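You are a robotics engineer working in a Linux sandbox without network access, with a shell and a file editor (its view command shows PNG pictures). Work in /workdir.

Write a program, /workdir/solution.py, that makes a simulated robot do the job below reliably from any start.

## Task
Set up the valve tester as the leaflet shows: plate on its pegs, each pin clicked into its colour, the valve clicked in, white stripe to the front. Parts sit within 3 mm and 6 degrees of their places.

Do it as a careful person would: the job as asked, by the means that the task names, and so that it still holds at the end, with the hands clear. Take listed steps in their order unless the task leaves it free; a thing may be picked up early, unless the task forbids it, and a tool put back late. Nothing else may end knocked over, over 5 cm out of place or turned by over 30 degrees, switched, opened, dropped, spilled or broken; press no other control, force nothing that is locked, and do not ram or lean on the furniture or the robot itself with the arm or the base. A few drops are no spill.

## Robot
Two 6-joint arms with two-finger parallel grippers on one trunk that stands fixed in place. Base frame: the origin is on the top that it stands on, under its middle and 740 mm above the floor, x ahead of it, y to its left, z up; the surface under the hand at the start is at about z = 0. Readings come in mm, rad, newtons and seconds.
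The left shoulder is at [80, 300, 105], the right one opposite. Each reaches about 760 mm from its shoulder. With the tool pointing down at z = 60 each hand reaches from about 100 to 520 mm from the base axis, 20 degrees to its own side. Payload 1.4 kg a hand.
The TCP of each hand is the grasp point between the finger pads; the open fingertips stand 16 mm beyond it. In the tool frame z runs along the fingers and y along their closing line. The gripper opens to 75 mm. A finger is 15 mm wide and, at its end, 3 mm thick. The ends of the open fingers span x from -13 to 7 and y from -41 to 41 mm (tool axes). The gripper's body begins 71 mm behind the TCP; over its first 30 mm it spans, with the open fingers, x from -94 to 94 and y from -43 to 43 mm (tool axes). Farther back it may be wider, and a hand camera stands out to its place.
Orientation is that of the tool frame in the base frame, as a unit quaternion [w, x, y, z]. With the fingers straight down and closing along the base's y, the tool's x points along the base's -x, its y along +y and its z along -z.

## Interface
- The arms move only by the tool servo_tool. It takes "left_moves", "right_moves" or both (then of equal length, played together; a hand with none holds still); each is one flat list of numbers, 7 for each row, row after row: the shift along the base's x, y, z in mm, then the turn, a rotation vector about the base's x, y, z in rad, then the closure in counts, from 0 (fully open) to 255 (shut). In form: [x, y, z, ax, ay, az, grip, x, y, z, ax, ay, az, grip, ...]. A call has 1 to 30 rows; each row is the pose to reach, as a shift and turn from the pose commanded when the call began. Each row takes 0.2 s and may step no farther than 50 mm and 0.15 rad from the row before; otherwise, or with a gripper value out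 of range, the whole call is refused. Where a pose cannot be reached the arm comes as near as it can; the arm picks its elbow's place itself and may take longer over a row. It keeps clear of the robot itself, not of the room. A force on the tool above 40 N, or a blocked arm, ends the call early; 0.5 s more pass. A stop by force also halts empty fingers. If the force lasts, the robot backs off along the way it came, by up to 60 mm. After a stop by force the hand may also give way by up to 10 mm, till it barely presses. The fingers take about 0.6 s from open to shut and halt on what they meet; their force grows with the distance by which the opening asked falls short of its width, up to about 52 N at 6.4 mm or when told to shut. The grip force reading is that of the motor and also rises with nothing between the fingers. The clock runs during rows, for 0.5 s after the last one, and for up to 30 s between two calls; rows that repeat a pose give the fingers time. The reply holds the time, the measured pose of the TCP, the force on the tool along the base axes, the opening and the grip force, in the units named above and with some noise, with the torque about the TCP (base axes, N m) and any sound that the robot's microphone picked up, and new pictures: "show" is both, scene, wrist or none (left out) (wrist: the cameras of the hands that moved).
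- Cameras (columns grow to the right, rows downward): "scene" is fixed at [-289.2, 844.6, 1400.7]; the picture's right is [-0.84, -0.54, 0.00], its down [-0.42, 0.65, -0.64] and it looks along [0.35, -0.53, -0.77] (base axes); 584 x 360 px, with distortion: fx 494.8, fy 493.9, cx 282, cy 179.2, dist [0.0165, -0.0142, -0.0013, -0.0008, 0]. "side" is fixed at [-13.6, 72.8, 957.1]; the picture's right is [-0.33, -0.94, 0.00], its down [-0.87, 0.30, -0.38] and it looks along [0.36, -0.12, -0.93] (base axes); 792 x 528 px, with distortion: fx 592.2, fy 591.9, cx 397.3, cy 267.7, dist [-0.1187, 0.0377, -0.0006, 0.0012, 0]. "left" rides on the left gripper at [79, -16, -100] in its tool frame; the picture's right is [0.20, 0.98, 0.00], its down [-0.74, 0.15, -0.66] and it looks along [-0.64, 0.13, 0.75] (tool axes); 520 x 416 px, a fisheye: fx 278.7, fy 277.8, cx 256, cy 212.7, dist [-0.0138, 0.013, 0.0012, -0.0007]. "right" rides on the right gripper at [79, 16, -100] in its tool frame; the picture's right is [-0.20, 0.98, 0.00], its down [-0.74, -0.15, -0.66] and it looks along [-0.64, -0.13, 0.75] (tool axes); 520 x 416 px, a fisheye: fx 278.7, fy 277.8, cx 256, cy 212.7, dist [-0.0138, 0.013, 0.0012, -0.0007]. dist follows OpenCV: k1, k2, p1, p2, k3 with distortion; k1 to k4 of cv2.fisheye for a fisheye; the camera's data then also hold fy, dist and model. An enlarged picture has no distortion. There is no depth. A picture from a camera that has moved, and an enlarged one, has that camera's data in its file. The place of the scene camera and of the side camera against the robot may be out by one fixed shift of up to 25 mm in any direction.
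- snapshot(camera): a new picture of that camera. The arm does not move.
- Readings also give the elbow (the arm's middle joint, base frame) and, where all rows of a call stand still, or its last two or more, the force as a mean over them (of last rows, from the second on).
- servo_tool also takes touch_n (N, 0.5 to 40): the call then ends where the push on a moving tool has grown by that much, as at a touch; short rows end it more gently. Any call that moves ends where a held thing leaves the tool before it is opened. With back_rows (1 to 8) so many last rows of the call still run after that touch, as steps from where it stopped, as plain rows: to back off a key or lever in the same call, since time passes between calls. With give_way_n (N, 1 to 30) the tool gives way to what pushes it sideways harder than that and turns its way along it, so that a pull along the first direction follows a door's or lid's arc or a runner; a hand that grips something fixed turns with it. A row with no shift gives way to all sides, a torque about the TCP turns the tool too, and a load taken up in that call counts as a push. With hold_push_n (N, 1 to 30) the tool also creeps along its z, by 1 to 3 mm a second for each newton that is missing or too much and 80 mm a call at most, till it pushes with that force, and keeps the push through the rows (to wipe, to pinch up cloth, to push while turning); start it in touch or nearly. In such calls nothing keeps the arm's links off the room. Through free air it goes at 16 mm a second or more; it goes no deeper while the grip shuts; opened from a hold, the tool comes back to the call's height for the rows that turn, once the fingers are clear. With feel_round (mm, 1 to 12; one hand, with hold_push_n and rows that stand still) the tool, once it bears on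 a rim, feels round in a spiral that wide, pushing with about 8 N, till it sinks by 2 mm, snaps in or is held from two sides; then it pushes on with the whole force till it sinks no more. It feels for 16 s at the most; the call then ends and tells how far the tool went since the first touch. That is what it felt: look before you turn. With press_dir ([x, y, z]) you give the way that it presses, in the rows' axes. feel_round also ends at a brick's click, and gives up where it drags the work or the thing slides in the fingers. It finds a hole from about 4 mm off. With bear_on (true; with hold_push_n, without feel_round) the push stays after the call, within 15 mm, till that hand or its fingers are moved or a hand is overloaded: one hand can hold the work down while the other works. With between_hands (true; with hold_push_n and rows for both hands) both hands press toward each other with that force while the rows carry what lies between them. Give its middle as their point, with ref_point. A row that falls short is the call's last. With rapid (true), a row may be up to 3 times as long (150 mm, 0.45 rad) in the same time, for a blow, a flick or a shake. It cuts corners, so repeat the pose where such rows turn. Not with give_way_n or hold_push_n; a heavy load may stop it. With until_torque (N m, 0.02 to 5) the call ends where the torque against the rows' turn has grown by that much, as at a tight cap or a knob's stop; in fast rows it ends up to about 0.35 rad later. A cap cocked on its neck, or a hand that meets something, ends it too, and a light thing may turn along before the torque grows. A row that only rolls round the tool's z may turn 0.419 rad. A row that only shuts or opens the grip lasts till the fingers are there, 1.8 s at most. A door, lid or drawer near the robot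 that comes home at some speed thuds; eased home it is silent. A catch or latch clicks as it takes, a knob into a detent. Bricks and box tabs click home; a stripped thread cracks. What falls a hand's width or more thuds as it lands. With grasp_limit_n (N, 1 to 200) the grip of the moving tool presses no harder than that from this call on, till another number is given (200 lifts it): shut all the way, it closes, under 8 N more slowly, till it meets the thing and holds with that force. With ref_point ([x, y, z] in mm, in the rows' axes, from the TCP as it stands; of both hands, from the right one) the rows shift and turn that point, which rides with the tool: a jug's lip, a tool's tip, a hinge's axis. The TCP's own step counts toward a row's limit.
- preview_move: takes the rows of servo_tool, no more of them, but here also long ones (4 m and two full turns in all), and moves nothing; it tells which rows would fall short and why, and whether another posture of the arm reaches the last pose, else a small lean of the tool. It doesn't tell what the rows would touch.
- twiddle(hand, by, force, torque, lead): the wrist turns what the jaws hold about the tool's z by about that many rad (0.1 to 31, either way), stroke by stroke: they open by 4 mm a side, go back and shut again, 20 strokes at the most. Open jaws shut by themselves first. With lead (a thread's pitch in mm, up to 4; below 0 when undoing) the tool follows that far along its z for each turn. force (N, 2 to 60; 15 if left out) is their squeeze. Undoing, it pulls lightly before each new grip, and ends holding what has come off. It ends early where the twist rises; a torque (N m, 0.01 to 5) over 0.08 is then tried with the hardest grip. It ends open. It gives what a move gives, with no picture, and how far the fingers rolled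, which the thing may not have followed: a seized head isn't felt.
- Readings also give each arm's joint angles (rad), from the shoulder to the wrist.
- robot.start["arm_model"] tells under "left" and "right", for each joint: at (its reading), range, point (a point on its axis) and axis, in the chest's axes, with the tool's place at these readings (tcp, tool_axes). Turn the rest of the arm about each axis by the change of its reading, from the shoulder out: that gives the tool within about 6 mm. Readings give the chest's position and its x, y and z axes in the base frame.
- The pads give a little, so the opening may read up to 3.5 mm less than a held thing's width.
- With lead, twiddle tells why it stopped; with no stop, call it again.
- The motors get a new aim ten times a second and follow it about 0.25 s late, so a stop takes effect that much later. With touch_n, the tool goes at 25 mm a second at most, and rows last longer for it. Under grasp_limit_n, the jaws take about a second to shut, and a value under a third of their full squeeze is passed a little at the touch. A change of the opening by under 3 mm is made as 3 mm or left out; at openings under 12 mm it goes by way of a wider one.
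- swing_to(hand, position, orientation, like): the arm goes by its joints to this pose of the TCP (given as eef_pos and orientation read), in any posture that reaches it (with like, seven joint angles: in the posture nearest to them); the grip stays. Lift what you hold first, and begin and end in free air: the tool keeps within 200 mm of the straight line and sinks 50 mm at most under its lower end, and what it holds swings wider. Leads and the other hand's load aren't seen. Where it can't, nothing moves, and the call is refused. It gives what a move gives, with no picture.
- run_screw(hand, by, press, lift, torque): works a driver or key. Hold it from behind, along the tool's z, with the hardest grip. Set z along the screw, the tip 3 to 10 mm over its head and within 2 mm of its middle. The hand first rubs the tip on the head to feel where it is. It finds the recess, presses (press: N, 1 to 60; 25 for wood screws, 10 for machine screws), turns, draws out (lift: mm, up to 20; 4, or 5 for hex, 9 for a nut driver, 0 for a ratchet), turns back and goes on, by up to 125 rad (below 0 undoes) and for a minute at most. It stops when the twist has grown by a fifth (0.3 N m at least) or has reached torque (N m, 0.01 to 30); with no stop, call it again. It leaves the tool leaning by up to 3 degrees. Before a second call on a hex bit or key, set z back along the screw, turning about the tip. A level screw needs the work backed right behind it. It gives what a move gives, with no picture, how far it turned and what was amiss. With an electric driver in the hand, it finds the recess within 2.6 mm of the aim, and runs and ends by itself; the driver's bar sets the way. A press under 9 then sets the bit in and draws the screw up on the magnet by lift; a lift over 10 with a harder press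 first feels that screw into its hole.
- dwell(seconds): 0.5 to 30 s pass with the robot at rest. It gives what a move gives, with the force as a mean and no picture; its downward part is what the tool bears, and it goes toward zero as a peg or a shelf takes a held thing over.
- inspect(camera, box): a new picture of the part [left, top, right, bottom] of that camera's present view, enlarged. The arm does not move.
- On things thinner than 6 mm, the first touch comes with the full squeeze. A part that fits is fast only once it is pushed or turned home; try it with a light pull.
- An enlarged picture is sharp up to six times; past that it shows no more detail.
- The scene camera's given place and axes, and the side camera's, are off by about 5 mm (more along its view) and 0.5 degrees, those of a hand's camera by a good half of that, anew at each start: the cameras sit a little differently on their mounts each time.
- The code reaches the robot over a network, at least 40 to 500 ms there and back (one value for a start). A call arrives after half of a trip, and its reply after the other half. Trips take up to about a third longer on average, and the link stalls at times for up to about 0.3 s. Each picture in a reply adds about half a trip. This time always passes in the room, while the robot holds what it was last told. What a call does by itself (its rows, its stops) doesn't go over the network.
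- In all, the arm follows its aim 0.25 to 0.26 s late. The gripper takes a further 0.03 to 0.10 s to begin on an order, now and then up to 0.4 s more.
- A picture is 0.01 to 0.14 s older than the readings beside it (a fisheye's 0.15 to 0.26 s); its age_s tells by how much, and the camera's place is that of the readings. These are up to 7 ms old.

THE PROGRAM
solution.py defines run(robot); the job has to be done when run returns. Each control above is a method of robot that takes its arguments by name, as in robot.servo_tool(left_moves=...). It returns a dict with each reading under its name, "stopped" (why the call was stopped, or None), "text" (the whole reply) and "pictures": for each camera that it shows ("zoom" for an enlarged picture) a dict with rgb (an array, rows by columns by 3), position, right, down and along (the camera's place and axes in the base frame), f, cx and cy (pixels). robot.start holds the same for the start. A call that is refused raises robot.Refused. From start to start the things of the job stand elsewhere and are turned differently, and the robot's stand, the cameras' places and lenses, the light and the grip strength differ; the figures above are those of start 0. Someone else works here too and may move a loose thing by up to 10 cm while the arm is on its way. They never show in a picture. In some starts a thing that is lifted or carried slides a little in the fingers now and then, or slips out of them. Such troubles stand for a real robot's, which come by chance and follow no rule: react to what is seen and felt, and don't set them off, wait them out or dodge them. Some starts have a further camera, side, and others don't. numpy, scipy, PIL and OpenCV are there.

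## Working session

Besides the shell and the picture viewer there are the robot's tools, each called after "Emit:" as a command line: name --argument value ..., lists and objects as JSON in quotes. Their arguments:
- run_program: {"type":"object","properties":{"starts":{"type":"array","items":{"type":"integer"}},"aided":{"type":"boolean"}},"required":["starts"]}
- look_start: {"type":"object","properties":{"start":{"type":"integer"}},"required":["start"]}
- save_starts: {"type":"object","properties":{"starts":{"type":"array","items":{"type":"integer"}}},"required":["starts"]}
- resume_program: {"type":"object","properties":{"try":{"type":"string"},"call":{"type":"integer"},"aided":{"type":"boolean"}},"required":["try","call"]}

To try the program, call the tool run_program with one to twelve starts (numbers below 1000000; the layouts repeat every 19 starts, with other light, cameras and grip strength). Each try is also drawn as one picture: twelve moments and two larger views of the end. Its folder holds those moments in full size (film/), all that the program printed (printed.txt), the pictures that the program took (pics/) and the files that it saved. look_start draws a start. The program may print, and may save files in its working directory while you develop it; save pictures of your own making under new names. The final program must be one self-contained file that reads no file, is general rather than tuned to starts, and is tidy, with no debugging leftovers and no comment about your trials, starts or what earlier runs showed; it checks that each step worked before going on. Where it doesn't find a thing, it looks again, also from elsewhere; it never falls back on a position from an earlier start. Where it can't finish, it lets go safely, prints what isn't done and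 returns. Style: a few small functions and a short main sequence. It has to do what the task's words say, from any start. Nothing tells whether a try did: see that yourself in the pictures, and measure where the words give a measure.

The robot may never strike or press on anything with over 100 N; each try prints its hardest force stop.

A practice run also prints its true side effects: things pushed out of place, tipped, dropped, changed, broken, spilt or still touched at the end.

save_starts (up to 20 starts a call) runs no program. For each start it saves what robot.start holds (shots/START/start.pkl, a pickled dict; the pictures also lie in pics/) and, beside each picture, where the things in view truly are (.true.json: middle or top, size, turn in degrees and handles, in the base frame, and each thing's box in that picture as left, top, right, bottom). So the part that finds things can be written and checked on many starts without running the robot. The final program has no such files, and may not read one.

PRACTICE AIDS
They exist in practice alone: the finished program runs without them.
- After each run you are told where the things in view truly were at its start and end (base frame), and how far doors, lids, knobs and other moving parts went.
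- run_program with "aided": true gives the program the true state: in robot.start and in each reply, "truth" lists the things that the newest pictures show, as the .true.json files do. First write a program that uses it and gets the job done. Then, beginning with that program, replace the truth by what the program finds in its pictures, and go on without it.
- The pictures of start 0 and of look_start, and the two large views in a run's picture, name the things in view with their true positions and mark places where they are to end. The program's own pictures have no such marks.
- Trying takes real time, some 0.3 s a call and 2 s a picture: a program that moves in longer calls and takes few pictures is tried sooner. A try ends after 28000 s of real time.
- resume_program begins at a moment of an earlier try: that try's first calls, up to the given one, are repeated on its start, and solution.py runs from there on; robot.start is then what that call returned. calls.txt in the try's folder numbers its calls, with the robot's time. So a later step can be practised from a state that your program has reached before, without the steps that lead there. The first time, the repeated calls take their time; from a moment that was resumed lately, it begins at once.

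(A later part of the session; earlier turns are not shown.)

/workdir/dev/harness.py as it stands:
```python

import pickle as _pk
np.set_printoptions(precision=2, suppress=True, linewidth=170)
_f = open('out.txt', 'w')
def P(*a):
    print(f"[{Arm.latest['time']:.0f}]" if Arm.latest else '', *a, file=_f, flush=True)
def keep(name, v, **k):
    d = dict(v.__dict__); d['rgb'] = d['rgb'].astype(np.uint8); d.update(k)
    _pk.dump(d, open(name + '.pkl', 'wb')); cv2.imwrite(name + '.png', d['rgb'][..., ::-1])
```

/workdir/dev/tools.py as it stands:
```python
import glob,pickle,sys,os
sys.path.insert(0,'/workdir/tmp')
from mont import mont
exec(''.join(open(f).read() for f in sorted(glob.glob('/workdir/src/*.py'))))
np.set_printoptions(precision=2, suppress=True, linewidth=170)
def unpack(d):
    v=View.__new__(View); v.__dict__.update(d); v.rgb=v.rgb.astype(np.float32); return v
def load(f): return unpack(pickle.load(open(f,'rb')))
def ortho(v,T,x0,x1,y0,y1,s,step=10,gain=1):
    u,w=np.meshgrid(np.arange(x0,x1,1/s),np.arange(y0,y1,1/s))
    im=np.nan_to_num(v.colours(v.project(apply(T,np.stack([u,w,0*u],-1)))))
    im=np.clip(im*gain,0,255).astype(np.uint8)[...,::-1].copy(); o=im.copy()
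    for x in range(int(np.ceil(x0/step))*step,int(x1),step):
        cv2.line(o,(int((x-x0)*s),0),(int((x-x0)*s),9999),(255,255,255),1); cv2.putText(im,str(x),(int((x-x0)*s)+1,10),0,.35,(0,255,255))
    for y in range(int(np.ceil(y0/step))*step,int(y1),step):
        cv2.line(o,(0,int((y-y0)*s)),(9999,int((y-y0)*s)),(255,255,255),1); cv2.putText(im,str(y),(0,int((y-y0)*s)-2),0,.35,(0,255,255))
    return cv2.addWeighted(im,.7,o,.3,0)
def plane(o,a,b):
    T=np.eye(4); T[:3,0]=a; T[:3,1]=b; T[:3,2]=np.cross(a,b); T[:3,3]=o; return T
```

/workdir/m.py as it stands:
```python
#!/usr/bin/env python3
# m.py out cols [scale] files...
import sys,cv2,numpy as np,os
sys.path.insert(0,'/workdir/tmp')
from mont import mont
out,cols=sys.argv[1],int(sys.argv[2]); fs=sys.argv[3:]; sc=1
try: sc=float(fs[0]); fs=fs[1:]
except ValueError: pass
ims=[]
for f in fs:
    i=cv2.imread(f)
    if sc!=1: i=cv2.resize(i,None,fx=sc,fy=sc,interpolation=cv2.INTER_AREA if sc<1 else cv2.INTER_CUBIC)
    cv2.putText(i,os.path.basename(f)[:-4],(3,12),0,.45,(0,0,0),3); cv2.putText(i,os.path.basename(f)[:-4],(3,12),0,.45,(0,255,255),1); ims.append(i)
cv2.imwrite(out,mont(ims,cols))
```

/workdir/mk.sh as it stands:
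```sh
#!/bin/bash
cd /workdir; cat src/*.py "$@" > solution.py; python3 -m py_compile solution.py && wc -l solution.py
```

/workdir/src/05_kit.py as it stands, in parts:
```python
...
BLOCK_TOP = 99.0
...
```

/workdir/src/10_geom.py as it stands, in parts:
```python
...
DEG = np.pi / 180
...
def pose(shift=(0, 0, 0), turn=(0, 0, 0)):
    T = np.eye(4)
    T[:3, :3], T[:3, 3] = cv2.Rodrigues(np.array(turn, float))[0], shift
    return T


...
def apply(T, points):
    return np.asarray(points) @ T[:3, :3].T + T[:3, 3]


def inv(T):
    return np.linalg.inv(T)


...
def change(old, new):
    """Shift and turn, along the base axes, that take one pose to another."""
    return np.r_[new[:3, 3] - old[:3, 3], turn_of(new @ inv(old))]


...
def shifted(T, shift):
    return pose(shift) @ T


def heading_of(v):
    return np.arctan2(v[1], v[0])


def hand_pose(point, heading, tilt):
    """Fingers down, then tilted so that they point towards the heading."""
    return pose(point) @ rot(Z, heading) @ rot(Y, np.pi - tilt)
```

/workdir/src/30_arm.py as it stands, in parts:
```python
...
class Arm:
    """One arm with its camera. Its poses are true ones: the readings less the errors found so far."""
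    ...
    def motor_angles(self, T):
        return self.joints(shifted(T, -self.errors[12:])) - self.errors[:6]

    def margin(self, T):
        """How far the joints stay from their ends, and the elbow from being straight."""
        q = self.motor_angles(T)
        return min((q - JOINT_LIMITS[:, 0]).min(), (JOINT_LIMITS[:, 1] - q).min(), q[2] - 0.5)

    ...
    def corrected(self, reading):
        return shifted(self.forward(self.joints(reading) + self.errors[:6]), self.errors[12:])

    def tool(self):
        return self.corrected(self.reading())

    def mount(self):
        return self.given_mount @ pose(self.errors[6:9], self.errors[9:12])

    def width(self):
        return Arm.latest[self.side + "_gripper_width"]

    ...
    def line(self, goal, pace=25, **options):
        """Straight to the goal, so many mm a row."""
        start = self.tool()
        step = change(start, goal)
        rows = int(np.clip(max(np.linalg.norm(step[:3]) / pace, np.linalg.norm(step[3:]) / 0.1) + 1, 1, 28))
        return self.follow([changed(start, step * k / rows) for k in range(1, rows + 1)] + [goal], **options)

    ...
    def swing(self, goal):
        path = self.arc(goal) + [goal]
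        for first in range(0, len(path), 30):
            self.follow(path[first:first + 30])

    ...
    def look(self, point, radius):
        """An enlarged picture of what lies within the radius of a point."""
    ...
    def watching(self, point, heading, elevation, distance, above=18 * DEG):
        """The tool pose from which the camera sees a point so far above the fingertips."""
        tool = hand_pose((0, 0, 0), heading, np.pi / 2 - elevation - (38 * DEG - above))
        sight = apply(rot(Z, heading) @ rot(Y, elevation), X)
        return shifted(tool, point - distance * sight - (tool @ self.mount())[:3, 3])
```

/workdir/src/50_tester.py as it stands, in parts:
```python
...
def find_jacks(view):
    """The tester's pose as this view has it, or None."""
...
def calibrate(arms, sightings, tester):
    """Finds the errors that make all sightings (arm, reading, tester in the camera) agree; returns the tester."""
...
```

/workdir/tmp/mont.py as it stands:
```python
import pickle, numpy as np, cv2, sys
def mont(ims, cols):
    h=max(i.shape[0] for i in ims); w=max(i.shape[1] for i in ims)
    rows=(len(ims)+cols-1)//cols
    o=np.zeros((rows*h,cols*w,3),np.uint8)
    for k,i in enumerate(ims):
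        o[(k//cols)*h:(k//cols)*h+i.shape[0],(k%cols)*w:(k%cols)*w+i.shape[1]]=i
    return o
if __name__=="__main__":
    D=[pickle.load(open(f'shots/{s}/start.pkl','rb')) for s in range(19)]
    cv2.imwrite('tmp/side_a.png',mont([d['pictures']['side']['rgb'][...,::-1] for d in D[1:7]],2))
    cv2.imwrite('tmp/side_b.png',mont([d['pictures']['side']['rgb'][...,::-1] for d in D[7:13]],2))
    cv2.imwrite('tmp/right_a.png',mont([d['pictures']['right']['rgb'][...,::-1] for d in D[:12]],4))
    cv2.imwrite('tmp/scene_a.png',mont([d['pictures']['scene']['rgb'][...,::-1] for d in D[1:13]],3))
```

```bash
cd /workdir && ls runs/007_start0 && cat runs/007_start0/out.txt && cd runs/007_start0 && ../../m.py /workdir/tmp/a.png 3 sockA_0.png sockA_1.png pegA_0.png pegA_1.png valveA_0.png valveA_2.png && ../../m.py /workdir/tmp/b.png 3 pinsA_1.png pinsA_2.png pinsB_1.png plateA_0.png plateA_1.png plateB_1.png
```

```text
calls.txt
film
film.png
fing_left_12.pkl
fing_left_12.png
fing_left_30.pkl
fing_left_30.png
fing_left_75.pkl
fing_left_75.png
fing_right_12.pkl
fing_right_12.png
fing_right_30.pkl
fing_right_30.png
fing_right_75.pkl
fing_right_75.png
hand0_20.pkl
hand0_20.png
hand0_75.pkl
hand0_75.png
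hand0_tip.pkl
hand0_tip.png
hand1_20.pkl
hand1_20.png
hand1_75.pkl
hand1_75.png
hand1_tip.pkl
hand1_tip.png
hand2_20.pkl
hand2_20.png
hand2_75.pkl
hand2_75.png
hand2_tip.pkl
hand2_tip.png
hand3_20.pkl
hand3_20.png
hand3_75.pkl
hand3_75.png
hand3_tip.pkl
hand3_tip.png
out.txt
pegA_0.pkl
pegA_0.png
pegA_1.pkl
pegA_1.png
pics
pinsA_0.pkl
pinsA_0.png
pinsA_1.pkl
pinsA_1.png
pinsA_2.pkl
pinsA_2.png
pinsA_3.pkl
pinsA_3.png
pinsB_0.pkl
pinsB_0.png
pinsB_1.pkl
pinsB_1.png
plateA_0.pkl
plateA_0.png
plateA_1.pkl
plateA_1.png
plateB_0.pkl
plateB_0.png
plateB_1.pkl
plateB_1.png
printed.txt
sockA_0.pkl
sockA_0.png
sockA_1.pkl
sockA_1.png
solution.py
valveA_0.pkl
valveA_0.png
valveA_1.pkl
valveA_1.png
valveA_2.pkl
valveA_2.png
[9] left 0 [256.57  86.85 248.71] [-0.83 -0.11  1.45  1.31  0.02  0.04] 0.2184404168383245
[13] [30.89  4.69  2.33  0.02 -0.08  0.02] [308.95 -35.95  99.  ]
[13] left 1 [284.5  -19.23 194.51] [-1.    0.42  1.02  1.44  0.39  0.96] 0.08944601269951935
[18] [-0.   3.8  0.9 -0.   0.  -0. ] [307.83 -37.08  99.  ]
[18] left 2 [327.03 -39.19 200.18] [-0.92  0.87  0.24  1.83 -0.07 -0.74] -0.2974856273314328
[18] left 3 [277.79  28.76 201.79] [-0.9  -0.26  1.92  0.62  0.09  0.  ] 0.9136623208686427
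[22] [ 1.22  0.51  1.34 -0.   -0.   -0.  ] [308.51 -36.45  99.  ]
[22] left 4 [222.82 -31.43 196.45] [-1.25  0.36  1.11  1.53  0.62  1.37] -6.983048364617161e-05
[27] right 0 [ 243.72 -123.29  247.73] [ 0.76 -0.23  1.55  1.33  0.01  0.02] 0.19810418225364668
[30] [ 3.97 14.48  0.12  0.04  0.03 -0.02] [318.65 -28.89  99.  ]
[30] right 1 [296.04 -45.08 195.59] [ 0.86  0.22  1.31  1.35 -0.25 -0.86] 0.18043953633001242
[36] [-0.51 -1.7   1.57  0.    0.   -0.  ] [319.75 -27.69  99.  ]
[36] right 2 [335.47 -24.64 200.95] [0.79 0.58 0.75 1.67 0.19 0.81] -0.13523187563316652
[36] right 3 [287.48 -90.93 203.13] [ 0.68 -0.39  2.    0.7   0.17  0.09] 0.8283461884647368
[40] [ 1.69  0.91  1.55  0.   -0.   -0.  ] [319.31 -27.98  99.  ]
[40] right 4 [236.37 -29.74 196.71] [ 1.13  0.13  1.41  1.43 -0.5  -1.31] 0.09904031982911699
[47] [-0.    0.72  0.92  0.    0.    0.  ] [319.54 -27.76  99.  ]
[52] left [ 1.73  0.01  0.1   2.39 -3.78  1.29] [-2.87  2.48 -2.55] [-0.07 -0.05 -0.05] [0.61 0.62 0.09]
[52] right [ 0.74 -0.38  0.33  0.8  -2.08  1.81] [-0.07  0.42 -4.52] [-0.21  0.08 -0.02] [-0.61 -0.62 -0.01]
[52] left [-0.32 -0.63 -0.9   0.05  0.11 -0.11]
[52] left [-0.29 -0.1   0.08  0.04 -0.04 -0.09]
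[52] left [ 0.53  0.63  0.71 -0.17 -0.03  0.26]
[52] right [-0.16  0.15 -0.88 -0.    0.04 -0.01]
[52] right [-0.17 -0.29 -0.15 -0.07  0.04  0.09]
[52] right [ 0.38 -0.14  0.4   0.18 -0.   -0.24]
[52] right [0.06 0.38 0.57 0.02 0.07 0.1 ]
[70] sockA [ 400.33 -137.62  186.33] 0.5973498558050025
[74] sockB [422.99 -92.5  181.8 ] -0.24550835674156146
[74] pegA [ 334.12 -140.34  177.78] 0.7652704122652458
[82] valveA [ 336.89 -266.06  185.93] 0.677770406735235
[84] pinsA [ 309.85 -246.06  147.92] 0.5180176368248242
[88] pinsB [ 304.18 -211.4   121.88] 0.18994995546758564
[95] plateA [308.96 274.33 131.16] 0.6924223353319503
[99] plateB [374.98 241.67 138.42] 0.16347781675844142
```

View /workdir/tmp/a.png

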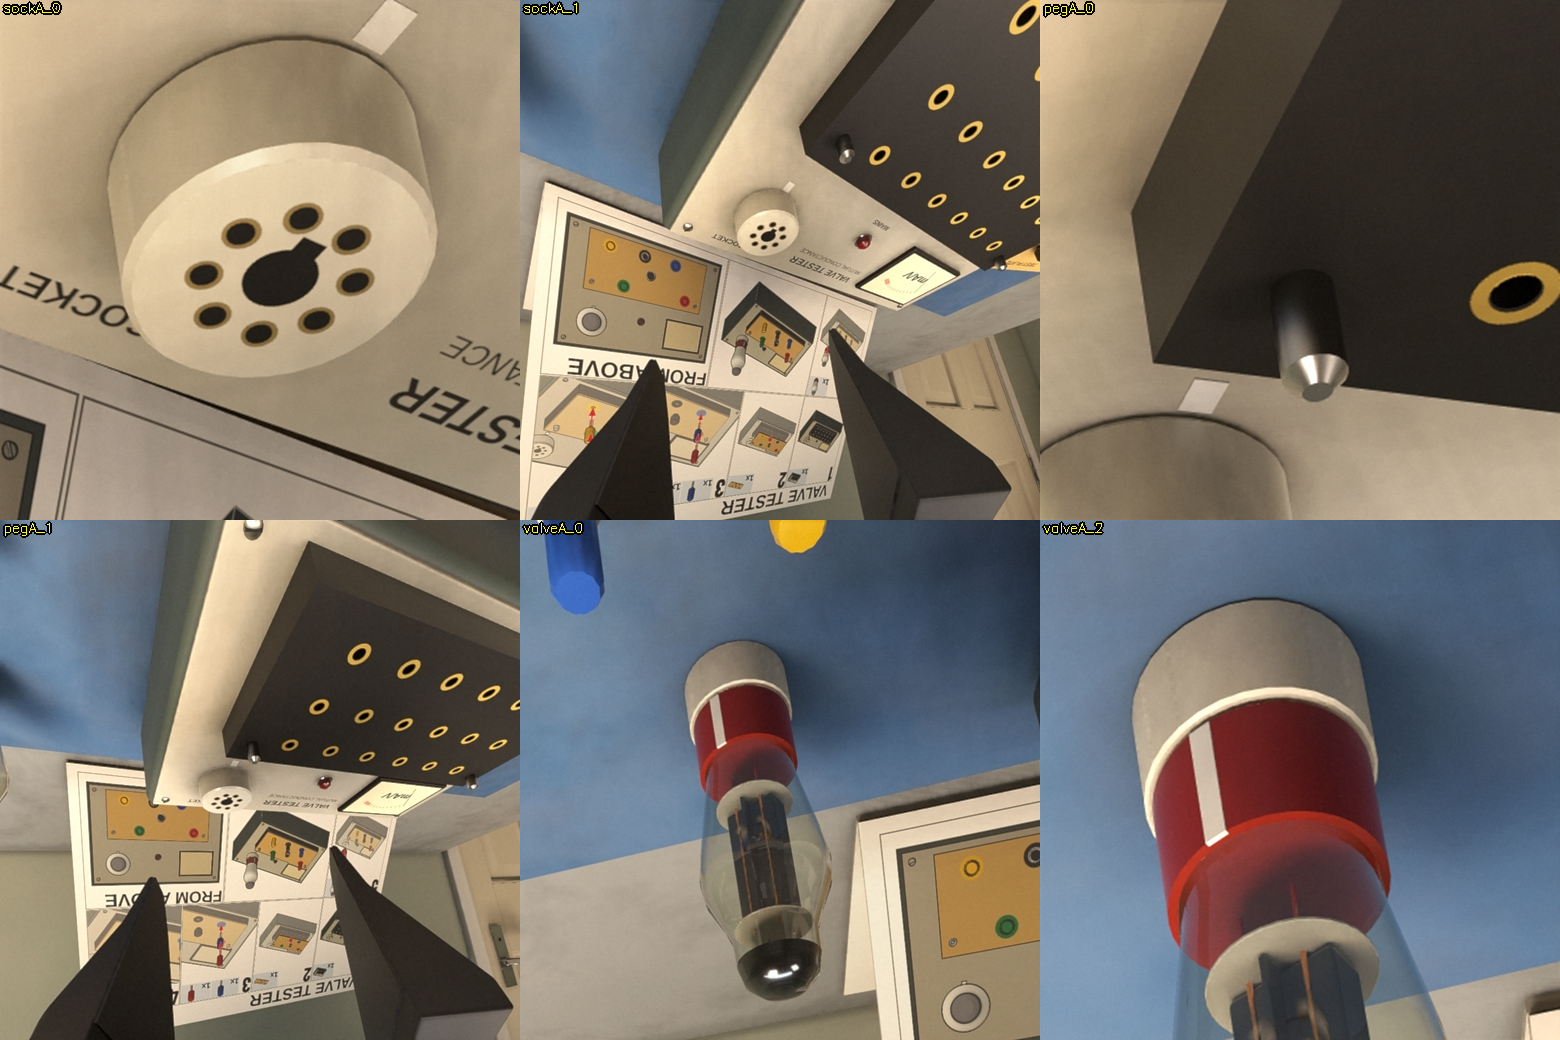

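View /workdir/tmp/b.png

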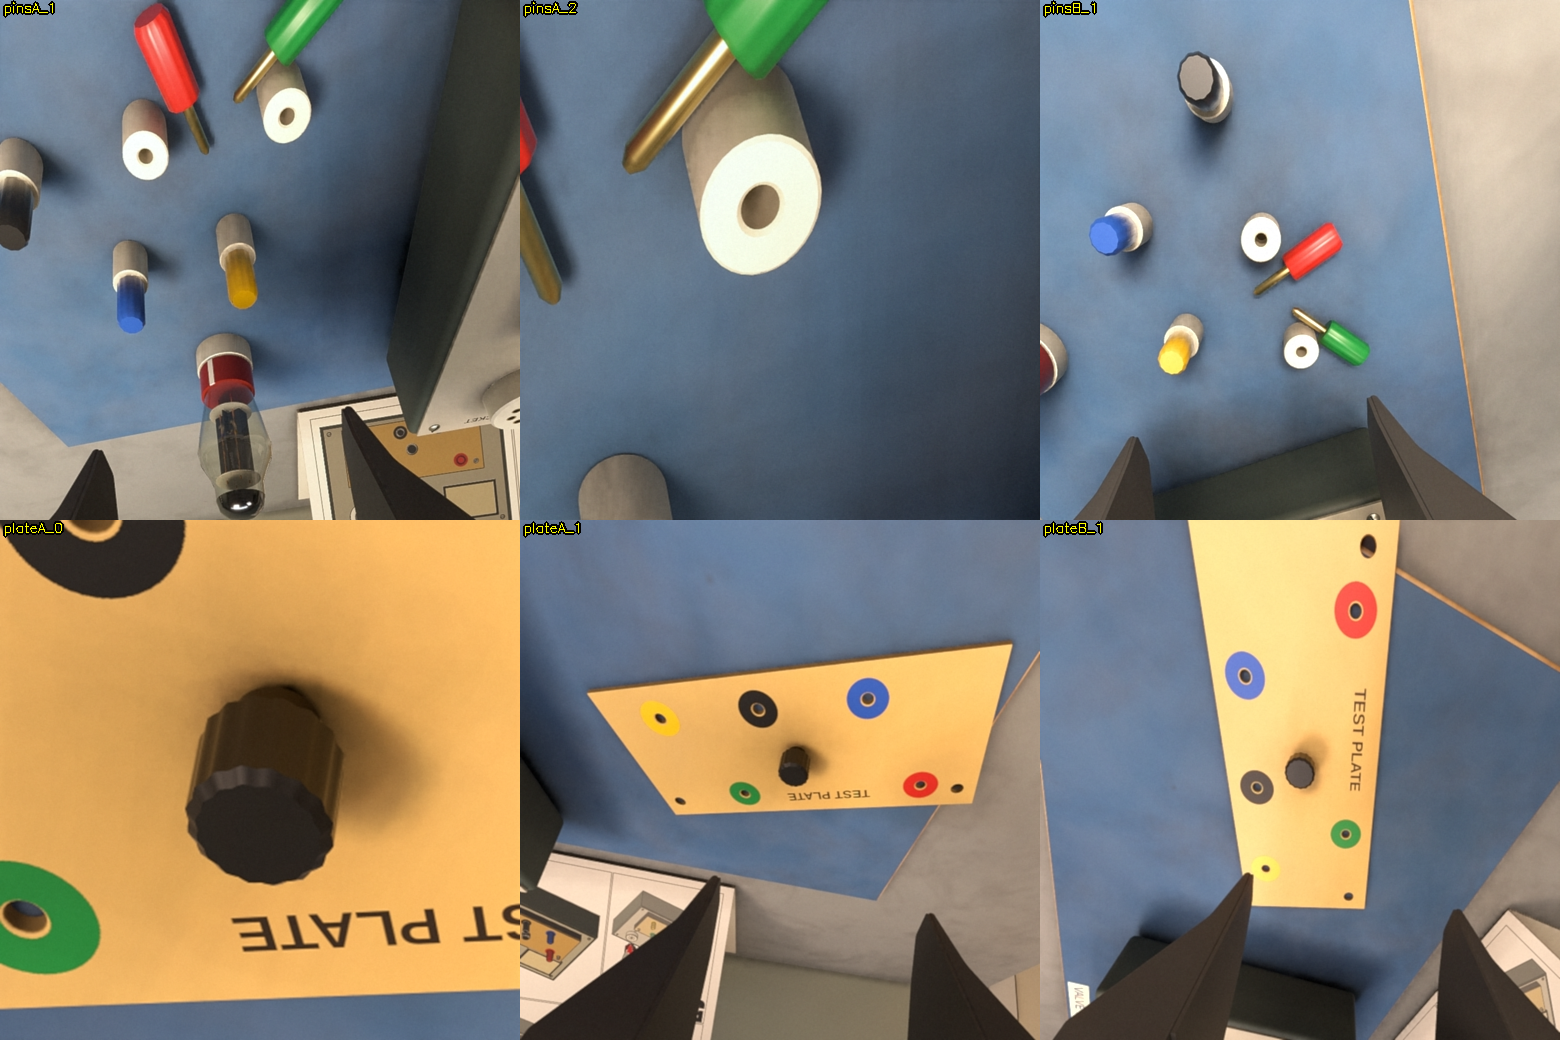

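View /workdir/start0/pics/000_side.png

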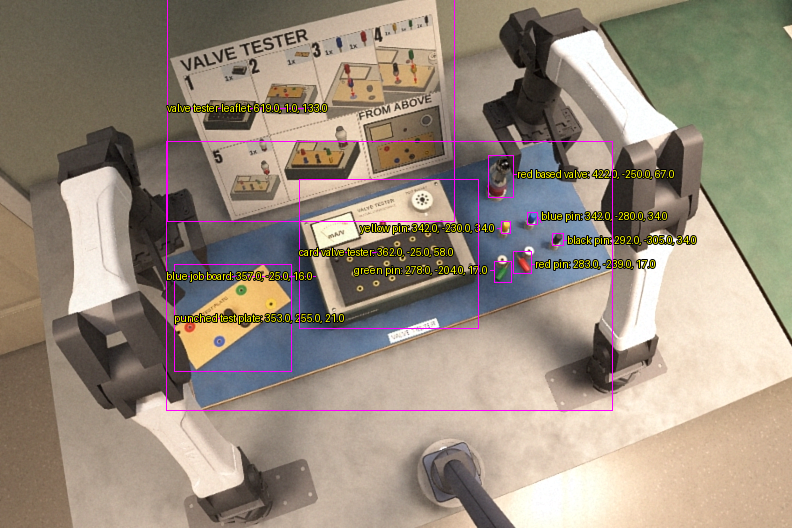

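```bash
cd /workdir && cat > tmp/cal.py <<'E'
exec(open('/workdir/dev/tools.py').read())
class Rb: pass
rb=Rb(); rb.start=pickle.load(open('shots/0/start.pkl','rb'))
L,R=Arm(rb,'left'),Arm(rb,'right')
print(L.base,R.base)
for cand in ((0,42,300,18),(-45,45,230,20),(40,40,240,22),(0,25,250,22),(-25,58,210,28),(20,55,220,30),(55,30,260,22),(-55,30,260,22),(0,55,330,30),(0,60,250,35)):
    ms=[]
    for tx in (270,320):
        for ty in (-75,75):
            p=np.array([tx,ty,99.]); h0=heading_of(p-R.base)
            g=R.watching(p,h0+cand[0]*DEG,cand[1]*DEG,cand[2],cand[3]*DEG); ms.append(R.margin(g))
    print(cand,np.array(ms),g[:3,3],R.motor_angles(g))
print('survey')
for cand in ((0,60,300,22),(0,50,330,22),(60,65,280,22),(-60,65,280,22),(70,55,300,22),(-70,55,300,22),(0,75,240,25),(90,75,240,25)):
    ms=[]
    for tx in (270,320):
        for ty in (-75,75):
            p=np.array([tx+35,ty-240,20.]); h0=heading_of(p-R.base)
            g=R.watching(p,h0+cand[0]*DEG,cand[1]*DEG,cand[2],cand[3]*DEG); ms.append(R.margin(g))
    print(cand,np.array(ms),g[:3,3],R.motor_angles(g))
E
python3 tmp/cal.py; python3 -c "
import pickle
for s in range(19):
    d=pickle.load(open(f'/workdir/shots/{s}/start.pkl','rb')); print(s,d['left_eef_pos'],d['right_eef_pos'],d['chest position'],list(d['pictures']))
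print(d.keys())"
```

```text
[ 60.1 300.  105.1] [  60.1 -300.   105.1]
(0, 42, 300, 18) [0.13 0.23 0.18 0.22] [271.75 -22.01 247.73] [0.91 0.12 1.23 1.31 0.02 0.04]
(-45, 45, 230, 20) [0.15 0.13 0.17 0.07] [275.72  51.12 207.61] [ 1.09  0.46  0.92  1.46 -0.37 -0.85]
(40, 40, 240, 22) [0.19 0.22 0.23 0.19] [341.35  13.38 213.64] [0.73 0.41 1.   1.34 0.46 0.84]
(0, 25, 250, 22) [0.63 0.91 0.73 0.94] [275.91 -15.99 197.57] [ 0.9  -0.25  1.95  0.59  0.05  0.04]
(-25, 58, 210, 28) [ 0.21  0.05  0.2  -0.26] [326.46  60.71 213.27] [ 0.95  0.83  0.24  1.72 -0.16 -0.4 ]
(20, 55, 220, 30) [0.25 0.14 0.25 0.01] [332.19  60.03 225.19] [0.89 0.66 0.52 1.52 0.19 0.38]
(55, 30, 260, 22) [-0.09  0.01 -0.03 -0.02] [369.14 -13.01 210.9 ] [0.55 0.52 0.88 1.55 0.75 1.3 ]
(-55, 30, 260, 22) [-0.1   0.08 -0.01  0.07] [220.49  58.92 210.9 ] [ 1.36  0.36  1.12  1.46 -0.75 -1.27]
(0, 55, 330, 30) [-0.14 -0.36 -0.13 -0.32] [290.39   4.9  315.3 ] [0.92 0.58 0.24 1.85 0.02 0.04]
(0, 60, 250, 35) [ 0.14 -0.06  0.14 -0.26] [327.01  57.73 261.48] [0.93 0.74 0.24 1.69 0.02 0.03]
survey
(0, 60, 300, 22) [0.09 0.12 0.13 0.14] [ 315.76 -200.12  201.34] [ 0.37 -0.    1.51  1.39  0.01  0.05]
(0, 50, 330, 22) [0.09 0.16 0.19 0.23] [ 270.29 -220.93  212.84] [ 0.35 -0.33  1.75  1.3   0.03  0.07]
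(60, 65, 280, 22) [ 0.02  0.02  0.01 -0.01] [ 368.09 -192.2   186.91] [0.39 0.26 1.27 1.54 0.14 1.09]
(-60, 65, 280, 22) [0.02 0.03 0.03 0.02] [ 324.9  -162.74  186.91] [ 0.43  0.14  1.41  1.51 -0.14 -1.04]
(70, 55, 300, 22) [-0.09 -0.07 -0.07 -0.09] [ 375.83 -229.44  196.27] [0.18 0.23 1.26 1.62 0.33 1.46]
(-70, 55, 300, 22) [-0.1  -0.07 -0.06 -0.06] [ 297.62 -129.02  196.27] [ 0.66  0.1   1.41  1.59 -0.33 -1.45]
(0, 75, 240, 25) [0.12 0.1  0.08 0.03] [ 378.86 -171.23  154.34] [0.39 0.44 1.16 1.5  0.   0.04]
(90, 75, 240, 25) [0.1  0.09 0.08 0.06] [ 361.23 -141.14  154.34] [0.6  0.29 1.37 1.47 0.03 1.4 ]
0 [398.5, 294.2, 121.6] [397.5, -295.1, 126.5] [0.1, -0.0, 105.1] ['scene', 'right', 'left', 'side']
1 [399.2, 294.6, 111.2] [398.8, -294.6, 122.6] [-0.0, -0.1, 105.0] ['scene', 'right', 'left', 'side']
2 [397.8, 294.8, 116.0] [395.0, -294.9, 121.9] [0.0, -0.1, 105.2] ['scene', 'right', 'left', 'side']
3 [397.8, 293.9, 115.6] [397.9, -294.9, 120.3] [-0.1, -0.0, 105.1] ['scene', 'right', 'left', 'side']
4 [398.7, 295.0, 109.8] [398.0, -294.8, 120.4] [0.1, -0.0, 105.0] ['scene', 'right', 'left', 'side']
5 [393.0, 294.9, 126.5] [394.6, -295.6, 128.2] [0.0, -0.2, 105.1] ['scene', 'right', 'left', 'side']
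6 [398.1, 295.7, 119.8] [394.9, -295.1, 125.5] [-0.1, 0.1, 105.0] ['scene', 'right', 'left', 'side']
7 [397.9, 294.4, 110.1] [398.0, -294.9, 120.7] [0.1, -0.1, 105.0] ['scene', 'right', 'left', 'side']
8 [393.0, 295.4, 123.1] [396.9, -295.1, 127.0] [0.0, 0.1, 105.1] ['scene', 'right', 'left', 'side']
9 [398.4, 294.4, 115.4] [398.7, -294.9, 120.7] [-0.0, 0.1, 105.0] ['scene', 'right', 'left', 'side']
10 [398.6, 294.9, 120.9] [398.7, -295.5, 126.0] [0.0, -0.1, 105.0] ['scene', 'right', 'left', 'side']
11 [399.1, 294.6, 117.7] [397.0, -296.3, 121.2] [-0.0, -0.0, 105.0] ['scene', 'right', 'left', 'side']
12 [391.6, 294.8, 119.7] [398.0, -295.0, 121.7] [0.1, 0.1, 105.1] ['scene', 'right', 'left', 'side']
13 [399.5, 294.7, 114.8] [397.8, -294.5, 120.4] [0.0, 0.1, 104.9] ['scene', 'right', 'left', 'side']
14 [397.4, 294.8, 115.4] [398.7, -294.9, 120.3] [-0.1, -0.2, 105.1] ['scene', 'right', 'left', 'side']
15 [392.7, 293.5, 125.0] [398.6, -294.9, 128.8] [-0.2, 0.0, 105.0] ['scene', 'right', 'left', 'side']
16 [398.3, 294.8, 125.6] [396.5, -293.8, 128.2] [-0.2, 0.0, 105.0] ['scene', 'right', 'left', 'side']
17 [397.7, 295.1, 116.0] [399.3, -295.9, 120.6] [0.1, 0.0, 105.0] ['scene', 'right', 'left', 'side']
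18 [397.8, 294.3, 127.6] [399.3, -299.0, 126.7] [0.2, -0.1, 105.0] ['scene', 'right', 'left', 'side']
dict_keys(['stopped', 'text', 'time', 'left_eef_pos', 'left_orientation', 'left_ft_force', 'left_torque', 'left_gripper_width', 'left_gripper_force', 'left_joint angles', 'left_elbow', 'right_eef_pos', 'right_orientation', 'right_ft_force', 'right_torque', 'right_gripper_width', 'right_gripper_force', 'right_joint angles', 'right_elbow', 'chest position', 'chest axes', 'pictures', 'arm_model'])
```

```bash
cd /workdir && cat > dev/e5.py <<'E'
def run(robot):
    L, R = arms = Arm(robot, 'left'), Arm(robot, 'right')
    park = lambda a: hand_pose((300, a.base[1], 250), 0, 30 * DEG)
    for a in arms:
        a.line(shifted(a.tool(), (0, 0, 25)))
        a.swing(park(a))
    _pk.dump({k: v for k, v in robot.start.items()}, open('start.pkl', 'wb'))
    sight = []; T = pose((320, 0, BLOCK_TOP))
    def shot(a, name, p, hd, el, d, rads, ab=22):
        p = np.array(p, float)
        g = a.watching(p, heading_of(p - a.base) + hd * DEG, el * DEG, d, ab * DEG)
        if a.margin(g) < .04: P('skip', name); return
        a.swing(g)
        for k, r in enumerate(rads):
            q = p
            if isinstance(r, tuple): q, r = r
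            v = a.look(q, r); keep(f'{name}_{k}', v, side=a.side, width=a.width())
        return v
    for a, s in ((L, -1), (R, 1)):
        for i, (hd, el, d, ab) in enumerate(((0,42,300,18), (-45,45,230,20), (-25,50,210,25), (0,25,250,22), (20,50,220,28), (40,40,240,22))):
            v = shot(a, f'cal_{a.side}{i}', T[:3, 3], s * hd, el, d, [170 if not sight else 100], ab)
            if v is None: continue
            t = find_jacks(v)
            if t is None: P('none', a.side, i); continue
            sight.append((a, v.reading, inv(v.camera) @ t))
            T = calibrate(arms, sight, t if len(sight) == 1 else T)
            if i == 3:
                keep(f'sock_{a.side}', a.look(apply(T, (85, -78, 0)), 28), side=a.side)
                keep(f'peg_{a.side}', a.look(apply(T, (30, -85 * s, 5)), 25), side=a.side)
        a.swing(park(a))
    _pk.dump(dict(T=T, errors=[a.errors for a in arms], sight=[(a.side, r, s) for a, r, s in sight]), open('cal.pkl', 'wb'))
    for a, rd, seen in sight: P(a.side, change(T, a.corrected(rd) @ a.mount() @ seen) * [1, 1, 1, 57, 57, 57])
    tr = {t['name']: np.array(t['centre']) for t in robot.start['truth']}
    for a, s in ((L, -1), (R, 1)):
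        p = apply(T, (35, -245 * s, -80))
        shot(a, f'sur_{a.side}A', p, 0, 52, 330, [180])
        keep(f'fing_{a.side}', a.look(apply(a.tool(), (0, 0, 5)), 52), side=a.side, width=a.width())
        shot(a, f'sur_{a.side}B', p, -45 * s, 60, 290, [180])
    if 'punched test plate' in tr:
        shot(L, 'plate', tr['punched test plate'], 0, 55, 220, [110])
    pins = {k: v for k, v in tr.items() if k.endswith('pin')}
    if 'red based valve' in tr:
        p = tr['red based valve']
        shot(R, 'valveA', p, 0, 35, 250, [65, (p - (0, 0, 30), 28)])
        shot(R, 'valveB', p, 40, 35, 250, [65])
    p = apply(T, (-10, -230, -70))
    shot(R, 'pinsA', p, -40, 55, 230, [(q, 32) for q in pins.values()])
    shot(R, 'pinsB', p, 45, 55, 230, [(q, 32) for q in pins.values()])
    P(list(pins))
E
./mk.sh dev/harness.py dev/e5.py
```

```text
370 solution.py
```

Emit:
run_program --starts '[1,2,3,4,25,26,28,48,49,51,52,72]' --aided true

```text
start 1: the program ran to its end; ended at 114 s after 63 calls; force stops 0; side effects: none; picture: runs/008_start1/film.png
truly, at the start (base frame, mm): punched test plate middle [346.0, 301.0, 21.0], turned 148.0 degrees; red pin middle [292.0, -205.0, 34.0], turned -90.0 degrees; blue pin middle [325.0, -223.0, 17.0], turned 4.0 degrees; black pin middle [292.0, -255.0, 34.0], turned -90.0 degrees; green pin middle [283.0, -134.0, 17.0], turned -2.0 degrees; yellow pin middle [321.0, -179.0, 17.0], turned -95.0 degrees; red based valve middle [422.0, -200.0, 67.0], turned -65.0 degrees; card valve tester middle [362.0, 25.0, 58.0], turned -90.0 degrees; blue job board middle [357.0, 25.0, 16.0], turned -90.0 degrees; valve tester leaflet middle [627.0, 41.0, 133.0], turned -90.0 degrees
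truly, at the end (base frame, mm): punched test plate middle [346.0, 301.0, 21.0], turned 148.0 degrees; red pin middle [292.0, -205.0, 34.0], turned -90.0 degrees; blue pin middle [325.0, -223.0, 17.0], turned 4.0 degrees; black pin middle [292.0, -255.0, 34.0], turned -90.0 degrees; green pin middle [283.0, -134.0, 17.0], turned -2.0 degrees; yellow pin middle [321.0, -179.0, 17.0], turned -95.0 degrees; red based valve middle [422.0, -200.0, 67.0], turned -65.0 degrees; card valve tester middle [362.0, 25.0, 58.0], turned -90.0 degrees; blue job board middle [357.0, 25.0, 16.0], turned -90.0 degrees; valve tester leaflet middle [627.0, 41.0, 133.0], turned -90.0 degrees

start 2: the program ran to its end; ended at 92 s after 63 calls; force stops 0; side effects: none; picture: runs/008_start2/film.png
truly, at the start (base frame, mm): punched test plate middle [357.0, 187.0, 21.0], turned -86.0 degrees; red pin middle [292.0, -305.0, 34.0], turned -90.0 degrees; blue pin middle [353.0, -341.0, 17.0], turned 115.0 degrees; black pin middle [277.0, -334.0, 17.0], turned -56.0 degrees; green pin middle [282.0, -277.0, 17.0], turned 27.0 degrees; yellow pin middle [342.0, -280.0, 34.0], turned -90.0 degrees; red based valve middle [423.0, -295.0, 68.0], turned -63.0 degrees; card valve tester middle [362.0, -75.0, 58.0], turned -90.0 degrees; blue job board middle [357.0, -75.0, 16.0], turned -90.0 degrees; valve tester leaflet middle [622.0, -90.0, 133.0], turned -91.0 degrees
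truly, at the end (base frame, mm): punched test plate middle [357.0, 187.0, 21.0], turned -86.0 degrees; red pin middle [292.0, -305.0, 34.0], turned -90.0 degrees; blue pin middle [353.0, -341.0, 17.0], turned 115.0 degrees; black pin middle [277.0, -334.0, 17.0], turned -56.0 degrees; green pin middle [282.0, -277.0, 17.0], turned 27.0 degrees; yellow pin middle [342.0, -280.0, 34.0], turned -90.0 degrees; red based valve middle [422.0, -300.0, 67.0], turned -63.0 degrees; card valve tester middle [362.0, -75.0, 58.0], turned -90.0 degrees; blue job board middle [357.0, -75.0, 16.0], turned -90.0 degrees; valve tester leaflet middle [622.0, -90.0, 133.0], turned -91.0 degrees

start 3: the program ran to its end; ended at 89 s after 63 calls; force stops 0; side effects: none; picture: runs/008_start3/film.png
truly, at the start (base frame, mm): punched test plate middle [357.0, 287.0, 21.0], turned -86.0 degrees; red pin middle [292.0, -205.0, 34.0], turned -90.0 degrees; blue pin middle [342.0, -230.0, 34.0], turned -90.0 degrees; black pin middle [295.0, -275.0, 17.0], turned 40.0 degrees; green pin middle [292.0, -155.0, 34.0], turned -90.0 degrees; yellow pin middle [342.0, -180.0, 34.0], turned -90.0 degrees; red based valve middle [422.0, -200.0, 67.0], turned -65.0 degrees; card valve tester middle [362.0, 25.0, 58.0], turned -90.0 degrees; blue job board middle [357.0, 25.0, 16.0], turned -90.0 degrees; valve tester leaflet middle [618.0, -2.0, 133.0], turned -91.0 degrees
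truly, at the end (base frame, mm): punched test plate middle [357.0, 287.0, 21.0], turned -86.0 degrees; red pin middle [292.0, -205.0, 34.0], turned -90.0 degrees; blue pin middle [342.0, -230.0, 34.0], turned -90.0 degrees; black pin middle [295.0, -275.0, 17.0], turned 40.0 degrees; green pin middle [292.0, -155.0, 34.0], turned -90.0 degrees; yellow pin middle [342.0, -180.0, 34.0], turned -90.0 degrees; red based valve middle [422.0, -200.0, 67.0], turned -65.0 degrees; card valve tester middle [362.0, 25.0, 58.0], turned -90.0 degrees; blue job board middle [357.0, 25.0, 16.0], turned -90.0 degrees; valve tester leaflet middle [618.0, -2.0, 133.0], turned -91.0 degrees

start 4: the program ran to its end; ended at 97 s after 63 calls; force stops 0; side effects: none; picture: runs/008_start4/film.png
truly, at the start (base frame, mm): punched test plate middle [349.0, 298.0, 21.0], turned 18.0 degrees; red pin middle [292.0, -205.0, 34.0], turned -90.0 degrees; blue pin middle [342.0, -230.0, 34.0], turned -90.0 degrees; black pin middle [292.0, -255.0, 34.0], turned -90.0 degrees; green pin middle [274.0, -175.0, 17.0], turned 38.0 degrees; yellow pin middle [342.0, -180.0, 34.0], turned -90.0 degrees; red based valve middle [422.0, -200.0, 67.0], turned -65.0 degrees; card valve tester middle [362.0, 25.0, 58.0], turned -90.0 degrees; blue job board middle [357.0, 25.0, 16.0], turned -90.0 degrees; valve tester leaflet middle [612.0, 24.0, 133.0], turned -90.0 degrees
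truly, at the end (base frame, mm): punched test plate middle [349.0, 298.0, 21.0], turned 18.0 degrees; red pin middle [292.0, -205.0, 34.0], turned -90.0 degrees; blue pin middle [342.0, -230.0, 34.0], turned -90.0 degrees; black pin middle [292.0, -255.0, 34.0], turned -90.0 degrees; green pin middle [274.0, -175.0, 17.0], turned 38.0 degrees; yellow pin middle [342.0, -180.0, 34.0], turned -90.0 degrees; red based valve middle [422.0, -200.0, 67.0], turned -65.0 degrees; card valve tester middle [362.0, 25.0, 58.0], turned -90.0 degrees; blue job board middle [357.0, 25.0, 16.0], turned -90.0 degrees; valve tester leaflet middle [612.0, 24.0, 133.0], turned -90.0 degrees

start 25: the program ran to its end; ended at 102 s after 63 calls; force stops 0; side effects: none; picture: runs/008_start25/film.png
truly, at the start (base frame, mm): punched test plate middle [357.0, 287.0, 21.0], turned -86.0 degrees; red pin middle [292.0, -205.0, 34.0], turned -90.0 degrees; blue pin middle [339.0, -251.0, 17.0], turned 6.0 degrees; black pin middle [292.0, -255.0, 34.0], turned -90.0 degrees; green pin middle [292.0, -155.0, 34.0], turned -90.0 degrees; yellow pin middle [342.0, -180.0, 34.0], turned -90.0 degrees; red based valve middle [422.0, -200.0, 67.0], turned -65.0 degrees; card valve tester middle [362.0, 25.0, 58.0], turned -90.0 degrees; blue job board middle [357.0, 25.0, 16.0], turned -90.0 degrees; valve tester leaflet middle [623.0, 28.0, 133.0], turned -91.0 degrees
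truly, at the end (base frame, mm): punched test plate middle [357.0, 287.0, 21.0], turned -86.0 degrees; red pin middle [292.0, -205.0, 34.0], turned -90.0 degrees; blue pin middle [339.0, -251.0, 17.0], turned 6.0 degrees; black pin middle [292.0, -255.0, 34.0], turned -90.0 degrees; green pin middle [292.0, -155.0, 34.0], turned -90.0 degrees; yellow pin middle [342.0, -180.0, 34.0], turned -90.0 degrees; red based valve middle [422.0, -200.0, 67.0], turned -65.0 degrees; card valve tester middle [362.0, 25.0, 58.0], turned -90.0 degrees; blue job board middle [357.0, 25.0, 16.0], turned -90.0 degrees; valve tester leaflet middle [623.0, 28.0, 133.0], turned -91.0 degrees

start 26: the program ran to its end; ended at 104 s after 63 calls; force stops 0; side effects: none; picture: runs/008_start26/film.png
truly, at the start (base frame, mm): punched test plate middle [307.0, 287.0, 21.0], turned -86.0 degrees; red pin middle [242.0, -205.0, 34.0], turned -90.0 degrees; blue pin middle [292.0, -230.0, 34.0], turned -90.0 degrees; black pin middle [242.0, -255.0, 34.0], turned -90.0 degrees; green pin middle [242.0, -155.0, 34.0], turned -90.0 degrees; yellow pin middle [278.0, -187.0, 17.0], turned -35.0 degrees; red based valve middle [372.0, -200.0, 67.0], turned -65.0 degrees; card valve tester middle [312.0, 25.0, 58.0], turned -90.0 degrees; valve tester leaflet middle [575.0, 49.0, 133.0], turned -89.0 degrees; blue job board middle [307.0, 25.0, 16.0], turned -90.0 degrees
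truly, at the end (base frame, mm): punched test plate middle [307.0, 287.0, 21.0], turned -86.0 degrees; red pin middle [242.0, -205.0, 34.0], turned -90.0 degrees; blue pin middle [292.0, -230.0, 34.0], turned -90.0 degrees; black pin middle [242.0, -255.0, 34.0], turned -90.0 degrees; green pin middle [242.0, -155.0, 34.0], turned -90.0 degrees; yellow pin middle [278.0, -187.0, 17.0], turned -35.0 degrees; red based valve middle [372.0, -200.0, 67.0], turned -65.0 degrees; card valve tester middle [312.0, 25.0, 58.0], turned -90.0 degrees; blue job board middle [307.0, 25.0, 16.0], turned -90.0 degrees; valve tester leaflet middle [575.0, 49.0, 133.0], turned -89.0 degrees

start 28: the program ran to its end; ended at 107 s after 61 calls; force stops 0; side effects: none; picture: runs/008_start28/film.png
truly, at the start (base frame, mm): punched test plate middle [307.0, 187.0, 21.0], turned -86.0 degrees; red pin middle [242.0, -305.0, 34.0], turned -90.0 degrees; blue pin middle [292.0, -330.0, 34.0], turned -90.0 degrees; black pin middle [242.0, -355.0, 34.0], turned -90.0 degrees; green pin middle [257.0, -241.0, 17.0], turned 69.0 degrees; yellow pin middle [292.0, -280.0, 34.0], turned -90.0 degrees; red based valve middle [372.0, -300.0, 67.0], turned -65.0 degrees; card valve tester middle [312.0, -75.0, 58.0], turned -90.0 degrees; blue job board middle [307.0, -75.0, 16.0], turned -90.0 degrees; valve tester leaflet middle [560.0, -75.0, 133.0], turned -90.0 degrees
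truly, at the end (base frame, mm): punched test plate middle [307.0, 187.0, 21.0], turned -86.0 degrees; red pin middle [242.0, -305.0, 34.0], turned -90.0 degrees; blue pin middle [292.0, -330.0, 34.0], turned -90.0 degrees; black pin middle [242.0, -355.0, 34.0], turned -90.0 degrees; green pin middle [257.0, -241.0, 17.0], turned 69.0 degrees; yellow pin middle [292.0, -280.0, 34.0], turned -90.0 degrees; red based valve middle [372.0, -300.0, 67.0], turned -65.0 degrees; card valve tester middle [312.0, -75.0, 58.0], turned -90.0 degrees; blue job board middle [307.0, -75.0, 16.0], turned -90.0 degrees; valve tester leaflet middle [560.0, -75.0, 133.0], turned -90.0 degrees

start 48: the program ran to its end; ended at 97 s after 63 calls; force stops 0; side effects: none; picture: runs/008_start48/film.png
truly, at the start (base frame, mm): punched test plate middle [307.0, 237.0, 21.0], turned -86.0 degrees; red pin middle [257.0, -243.0, 17.0], turned 128.0 degrees; blue pin middle [276.0, -284.0, 17.0], turned -32.0 degrees; black pin middle [242.0, -305.0, 34.0], turned -90.0 degrees; green pin middle [242.0, -205.0, 34.0], turned -90.0 degrees; yellow pin middle [292.0, -230.0, 34.0], turned -90.0 degrees; red based valve middle [372.0, -250.0, 67.0], turned -65.0 degrees; card valve tester middle [312.0, -25.0, 58.0], turned -90.0 degrees; blue job board middle [307.0, -25.0, 16.0], turned -90.0 degrees; valve tester leaflet middle [563.0, -28.0, 133.0], turned -91.0 degrees
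truly, at the end (base frame, mm): punched test plate middle [307.0, 237.0, 21.0], turned -86.0 degrees; red pin middle [257.0, -243.0, 17.0], turned 128.0 degrees; blue pin middle [276.0, -284.0, 17.0], turned -32.0 degrees; black pin middle [242.0, -305.0, 34.0], turned -90.0 degrees; green pin middle [242.0, -205.0, 34.0], turned -90.0 degrees; yellow pin middle [292.0, -230.0, 34.0], turned -90.0 degrees; red based valve middle [372.0, -250.0, 67.0], turned -65.0 degrees; card valve tester middle [312.0, -25.0, 58.0], turned -90.0 degrees; blue job board middle [307.0, -25.0, 16.0], turned -90.0 degrees; valve tester leaflet middle [563.0, -28.0, 133.0], turned -91.0 degrees

start 49: the simulator could not run this start; take another

start 51: the program ran to its end; ended at 108 s after 63 calls; force stops 0; side effects: none; picture: runs/008_start51/film.png
truly, at the start (base frame, mm): punched test plate middle [357.0, 287.0, 21.0], turned -86.0 degrees; red pin middle [292.0, -205.0, 34.0], turned -90.0 degrees; blue pin middle [342.0, -230.0, 34.0], turned -90.0 degrees; black pin middle [282.0, -265.0, 17.0], turned -97.0 degrees; green pin middle [292.0, -155.0, 34.0], turned -90.0 degrees; yellow pin middle [342.0, -180.0, 34.0], turned -90.0 degrees; red based valve middle [422.0, -200.0, 67.0], turned -65.0 degrees; card valve tester middle [362.0, 25.0, 58.0], turned -90.0 degrees; blue job board middle [357.0, 25.0, 16.0], turned -90.0 degrees; valve tester leaflet middle [625.0, 53.0, 133.0], turned -91.0 degrees
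truly, at the end (base frame, mm): punched test plate middle [357.0, 287.0, 21.0], turned -86.0 degrees; red pin middle [292.0, -205.0, 34.0], turned -90.0 degrees; blue pin middle [342.0, -230.0, 34.0], turned -90.0 degrees; black pin middle [282.0, -265.0, 17.0], turned -97.0 degrees; green pin middle [292.0, -155.0, 34.0], turned -90.0 degrees; yellow pin middle [342.0, -180.0, 34.0], turned -90.0 degrees; red based valve middle [422.0, -200.0, 67.0], turned -65.0 degrees; card valve tester middle [362.0, 25.0, 58.0], turned -90.0 degrees; blue job board middle [357.0, 25.0, 16.0], turned -90.0 degrees; valve tester leaflet middle [625.0, 53.0, 133.0], turned -91.0 degrees

start 52: the program ran to its end; ended at 95 s after 63 calls; force stops 0; side effects: none; picture: runs/008_start52/film.png
truly, at the start (base frame, mm): punched test plate middle [294.0, 288.0, 21.0], turned -168.0 degrees; red pin middle [242.0, -205.0, 34.0], turned -90.0 degrees; blue pin middle [292.0, -230.0, 34.0], turned -90.0 degrees; black pin middle [259.0, -258.0, 17.0], turned 6.0 degrees; green pin middle [264.0, -140.0, 17.0], turned 21.0 degrees; yellow pin middle [292.0, -180.0, 34.0], turned -90.0 degrees; red based valve middle [372.0, -200.0, 67.0], turned -65.0 degrees; card valve tester middle [312.0, 25.0, 58.0], turned -90.0 degrees; blue job board middle [307.0, 25.0, 16.0], turned -90.0 degrees; valve tester leaflet middle [563.0, 0.0, 133.0], turned -89.0 degrees
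truly, at the end (base frame, mm): punched test plate middle [294.0, 288.0, 21.0], turned -168.0 degrees; red pin middle [242.0, -205.0, 34.0], turned -90.0 degrees; blue pin middle [292.0, -230.0, 34.0], turned -90.0 degrees; black pin middle [259.0, -258.0, 17.0], turned 6.0 degrees; green pin middle [264.0, -140.0, 17.0], turned 21.0 degrees; yellow pin middle [292.0, -180.0, 34.0], turned -90.0 degrees; red based valve middle [372.0, -200.0, 67.0], turned -65.0 degrees; card valve tester middle [312.0, 25.0, 58.0], turned -90.0 degrees; blue job board middle [307.0, 25.0, 16.0], turned -90.0 degrees; valve tester leaflet middle [563.0, 0.0, 133.0], turned -89.0 degrees

start 72: the program ran to its end; ended at 130 s after 63 calls; force stops 0; side effects: none; picture: runs/008_start72/film.png
truly, at the start (base frame, mm): punched test plate middle [364.0, 248.0, 21.0], turned 104.0 degrees; red pin middle [292.0, -255.0, 34.0], turned -90.0 degrees; blue pin middle [342.0, -280.0, 34.0], turned -90.0 degrees; black pin middle [292.0, -305.0, 34.0], turned -90.0 degrees; green pin middle [292.0, -205.0, 34.0], turned -90.0 degrees; yellow pin middle [341.0, -215.0, 17.0], turned 146.0 degrees; red based valve middle [422.0, -250.0, 67.0], turned -65.0 degrees; card valve tester middle [362.0, -25.0, 58.0], turned -90.0 degrees; blue job board middle [357.0, -25.0, 16.0], turned -90.0 degrees; valve tester leaflet middle [619.0, -9.0, 133.0], turned -92.0 degrees
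truly, at the end (base frame, mm): punched test plate middle [364.0, 248.0, 21.0], turned 104.0 degrees; red pin middle [292.0, -255.0, 34.0], turned -90.0 degrees; blue pin middle [342.0, -280.0, 34.0], turned -90.0 degrees; black pin middle [292.0, -305.0, 34.0], turned -90.0 degrees; green pin middle [292.0, -205.0, 34.0], turned -90.0 degrees; yellow pin middle [341.0, -215.0, 17.0], turned 146.0 degrees; red based valve middle [422.0, -250.0, 67.0], turned -65.0 degrees; card valve tester middle [362.0, -25.0, 58.0], turned -90.0 degrees; blue job board middle [357.0, -25.0, 16.0], turned -90.0 degrees; valve tester leaflet middle [619.0, -9.0, 133.0], turned -92.0 degrees
```

```bash
cd /workdir; grep -h -E "none|skip" runs/008*/out.txt | sort | uniq -c | head -20; ./m.py tmp/a.png 4 0.75 runs/008_start*/sur_rightA_0.png
```

```text
      1 [12] none left 0
      1 [16] none left 1
      1 [19] none left 2
      1 [23] none left 3
```

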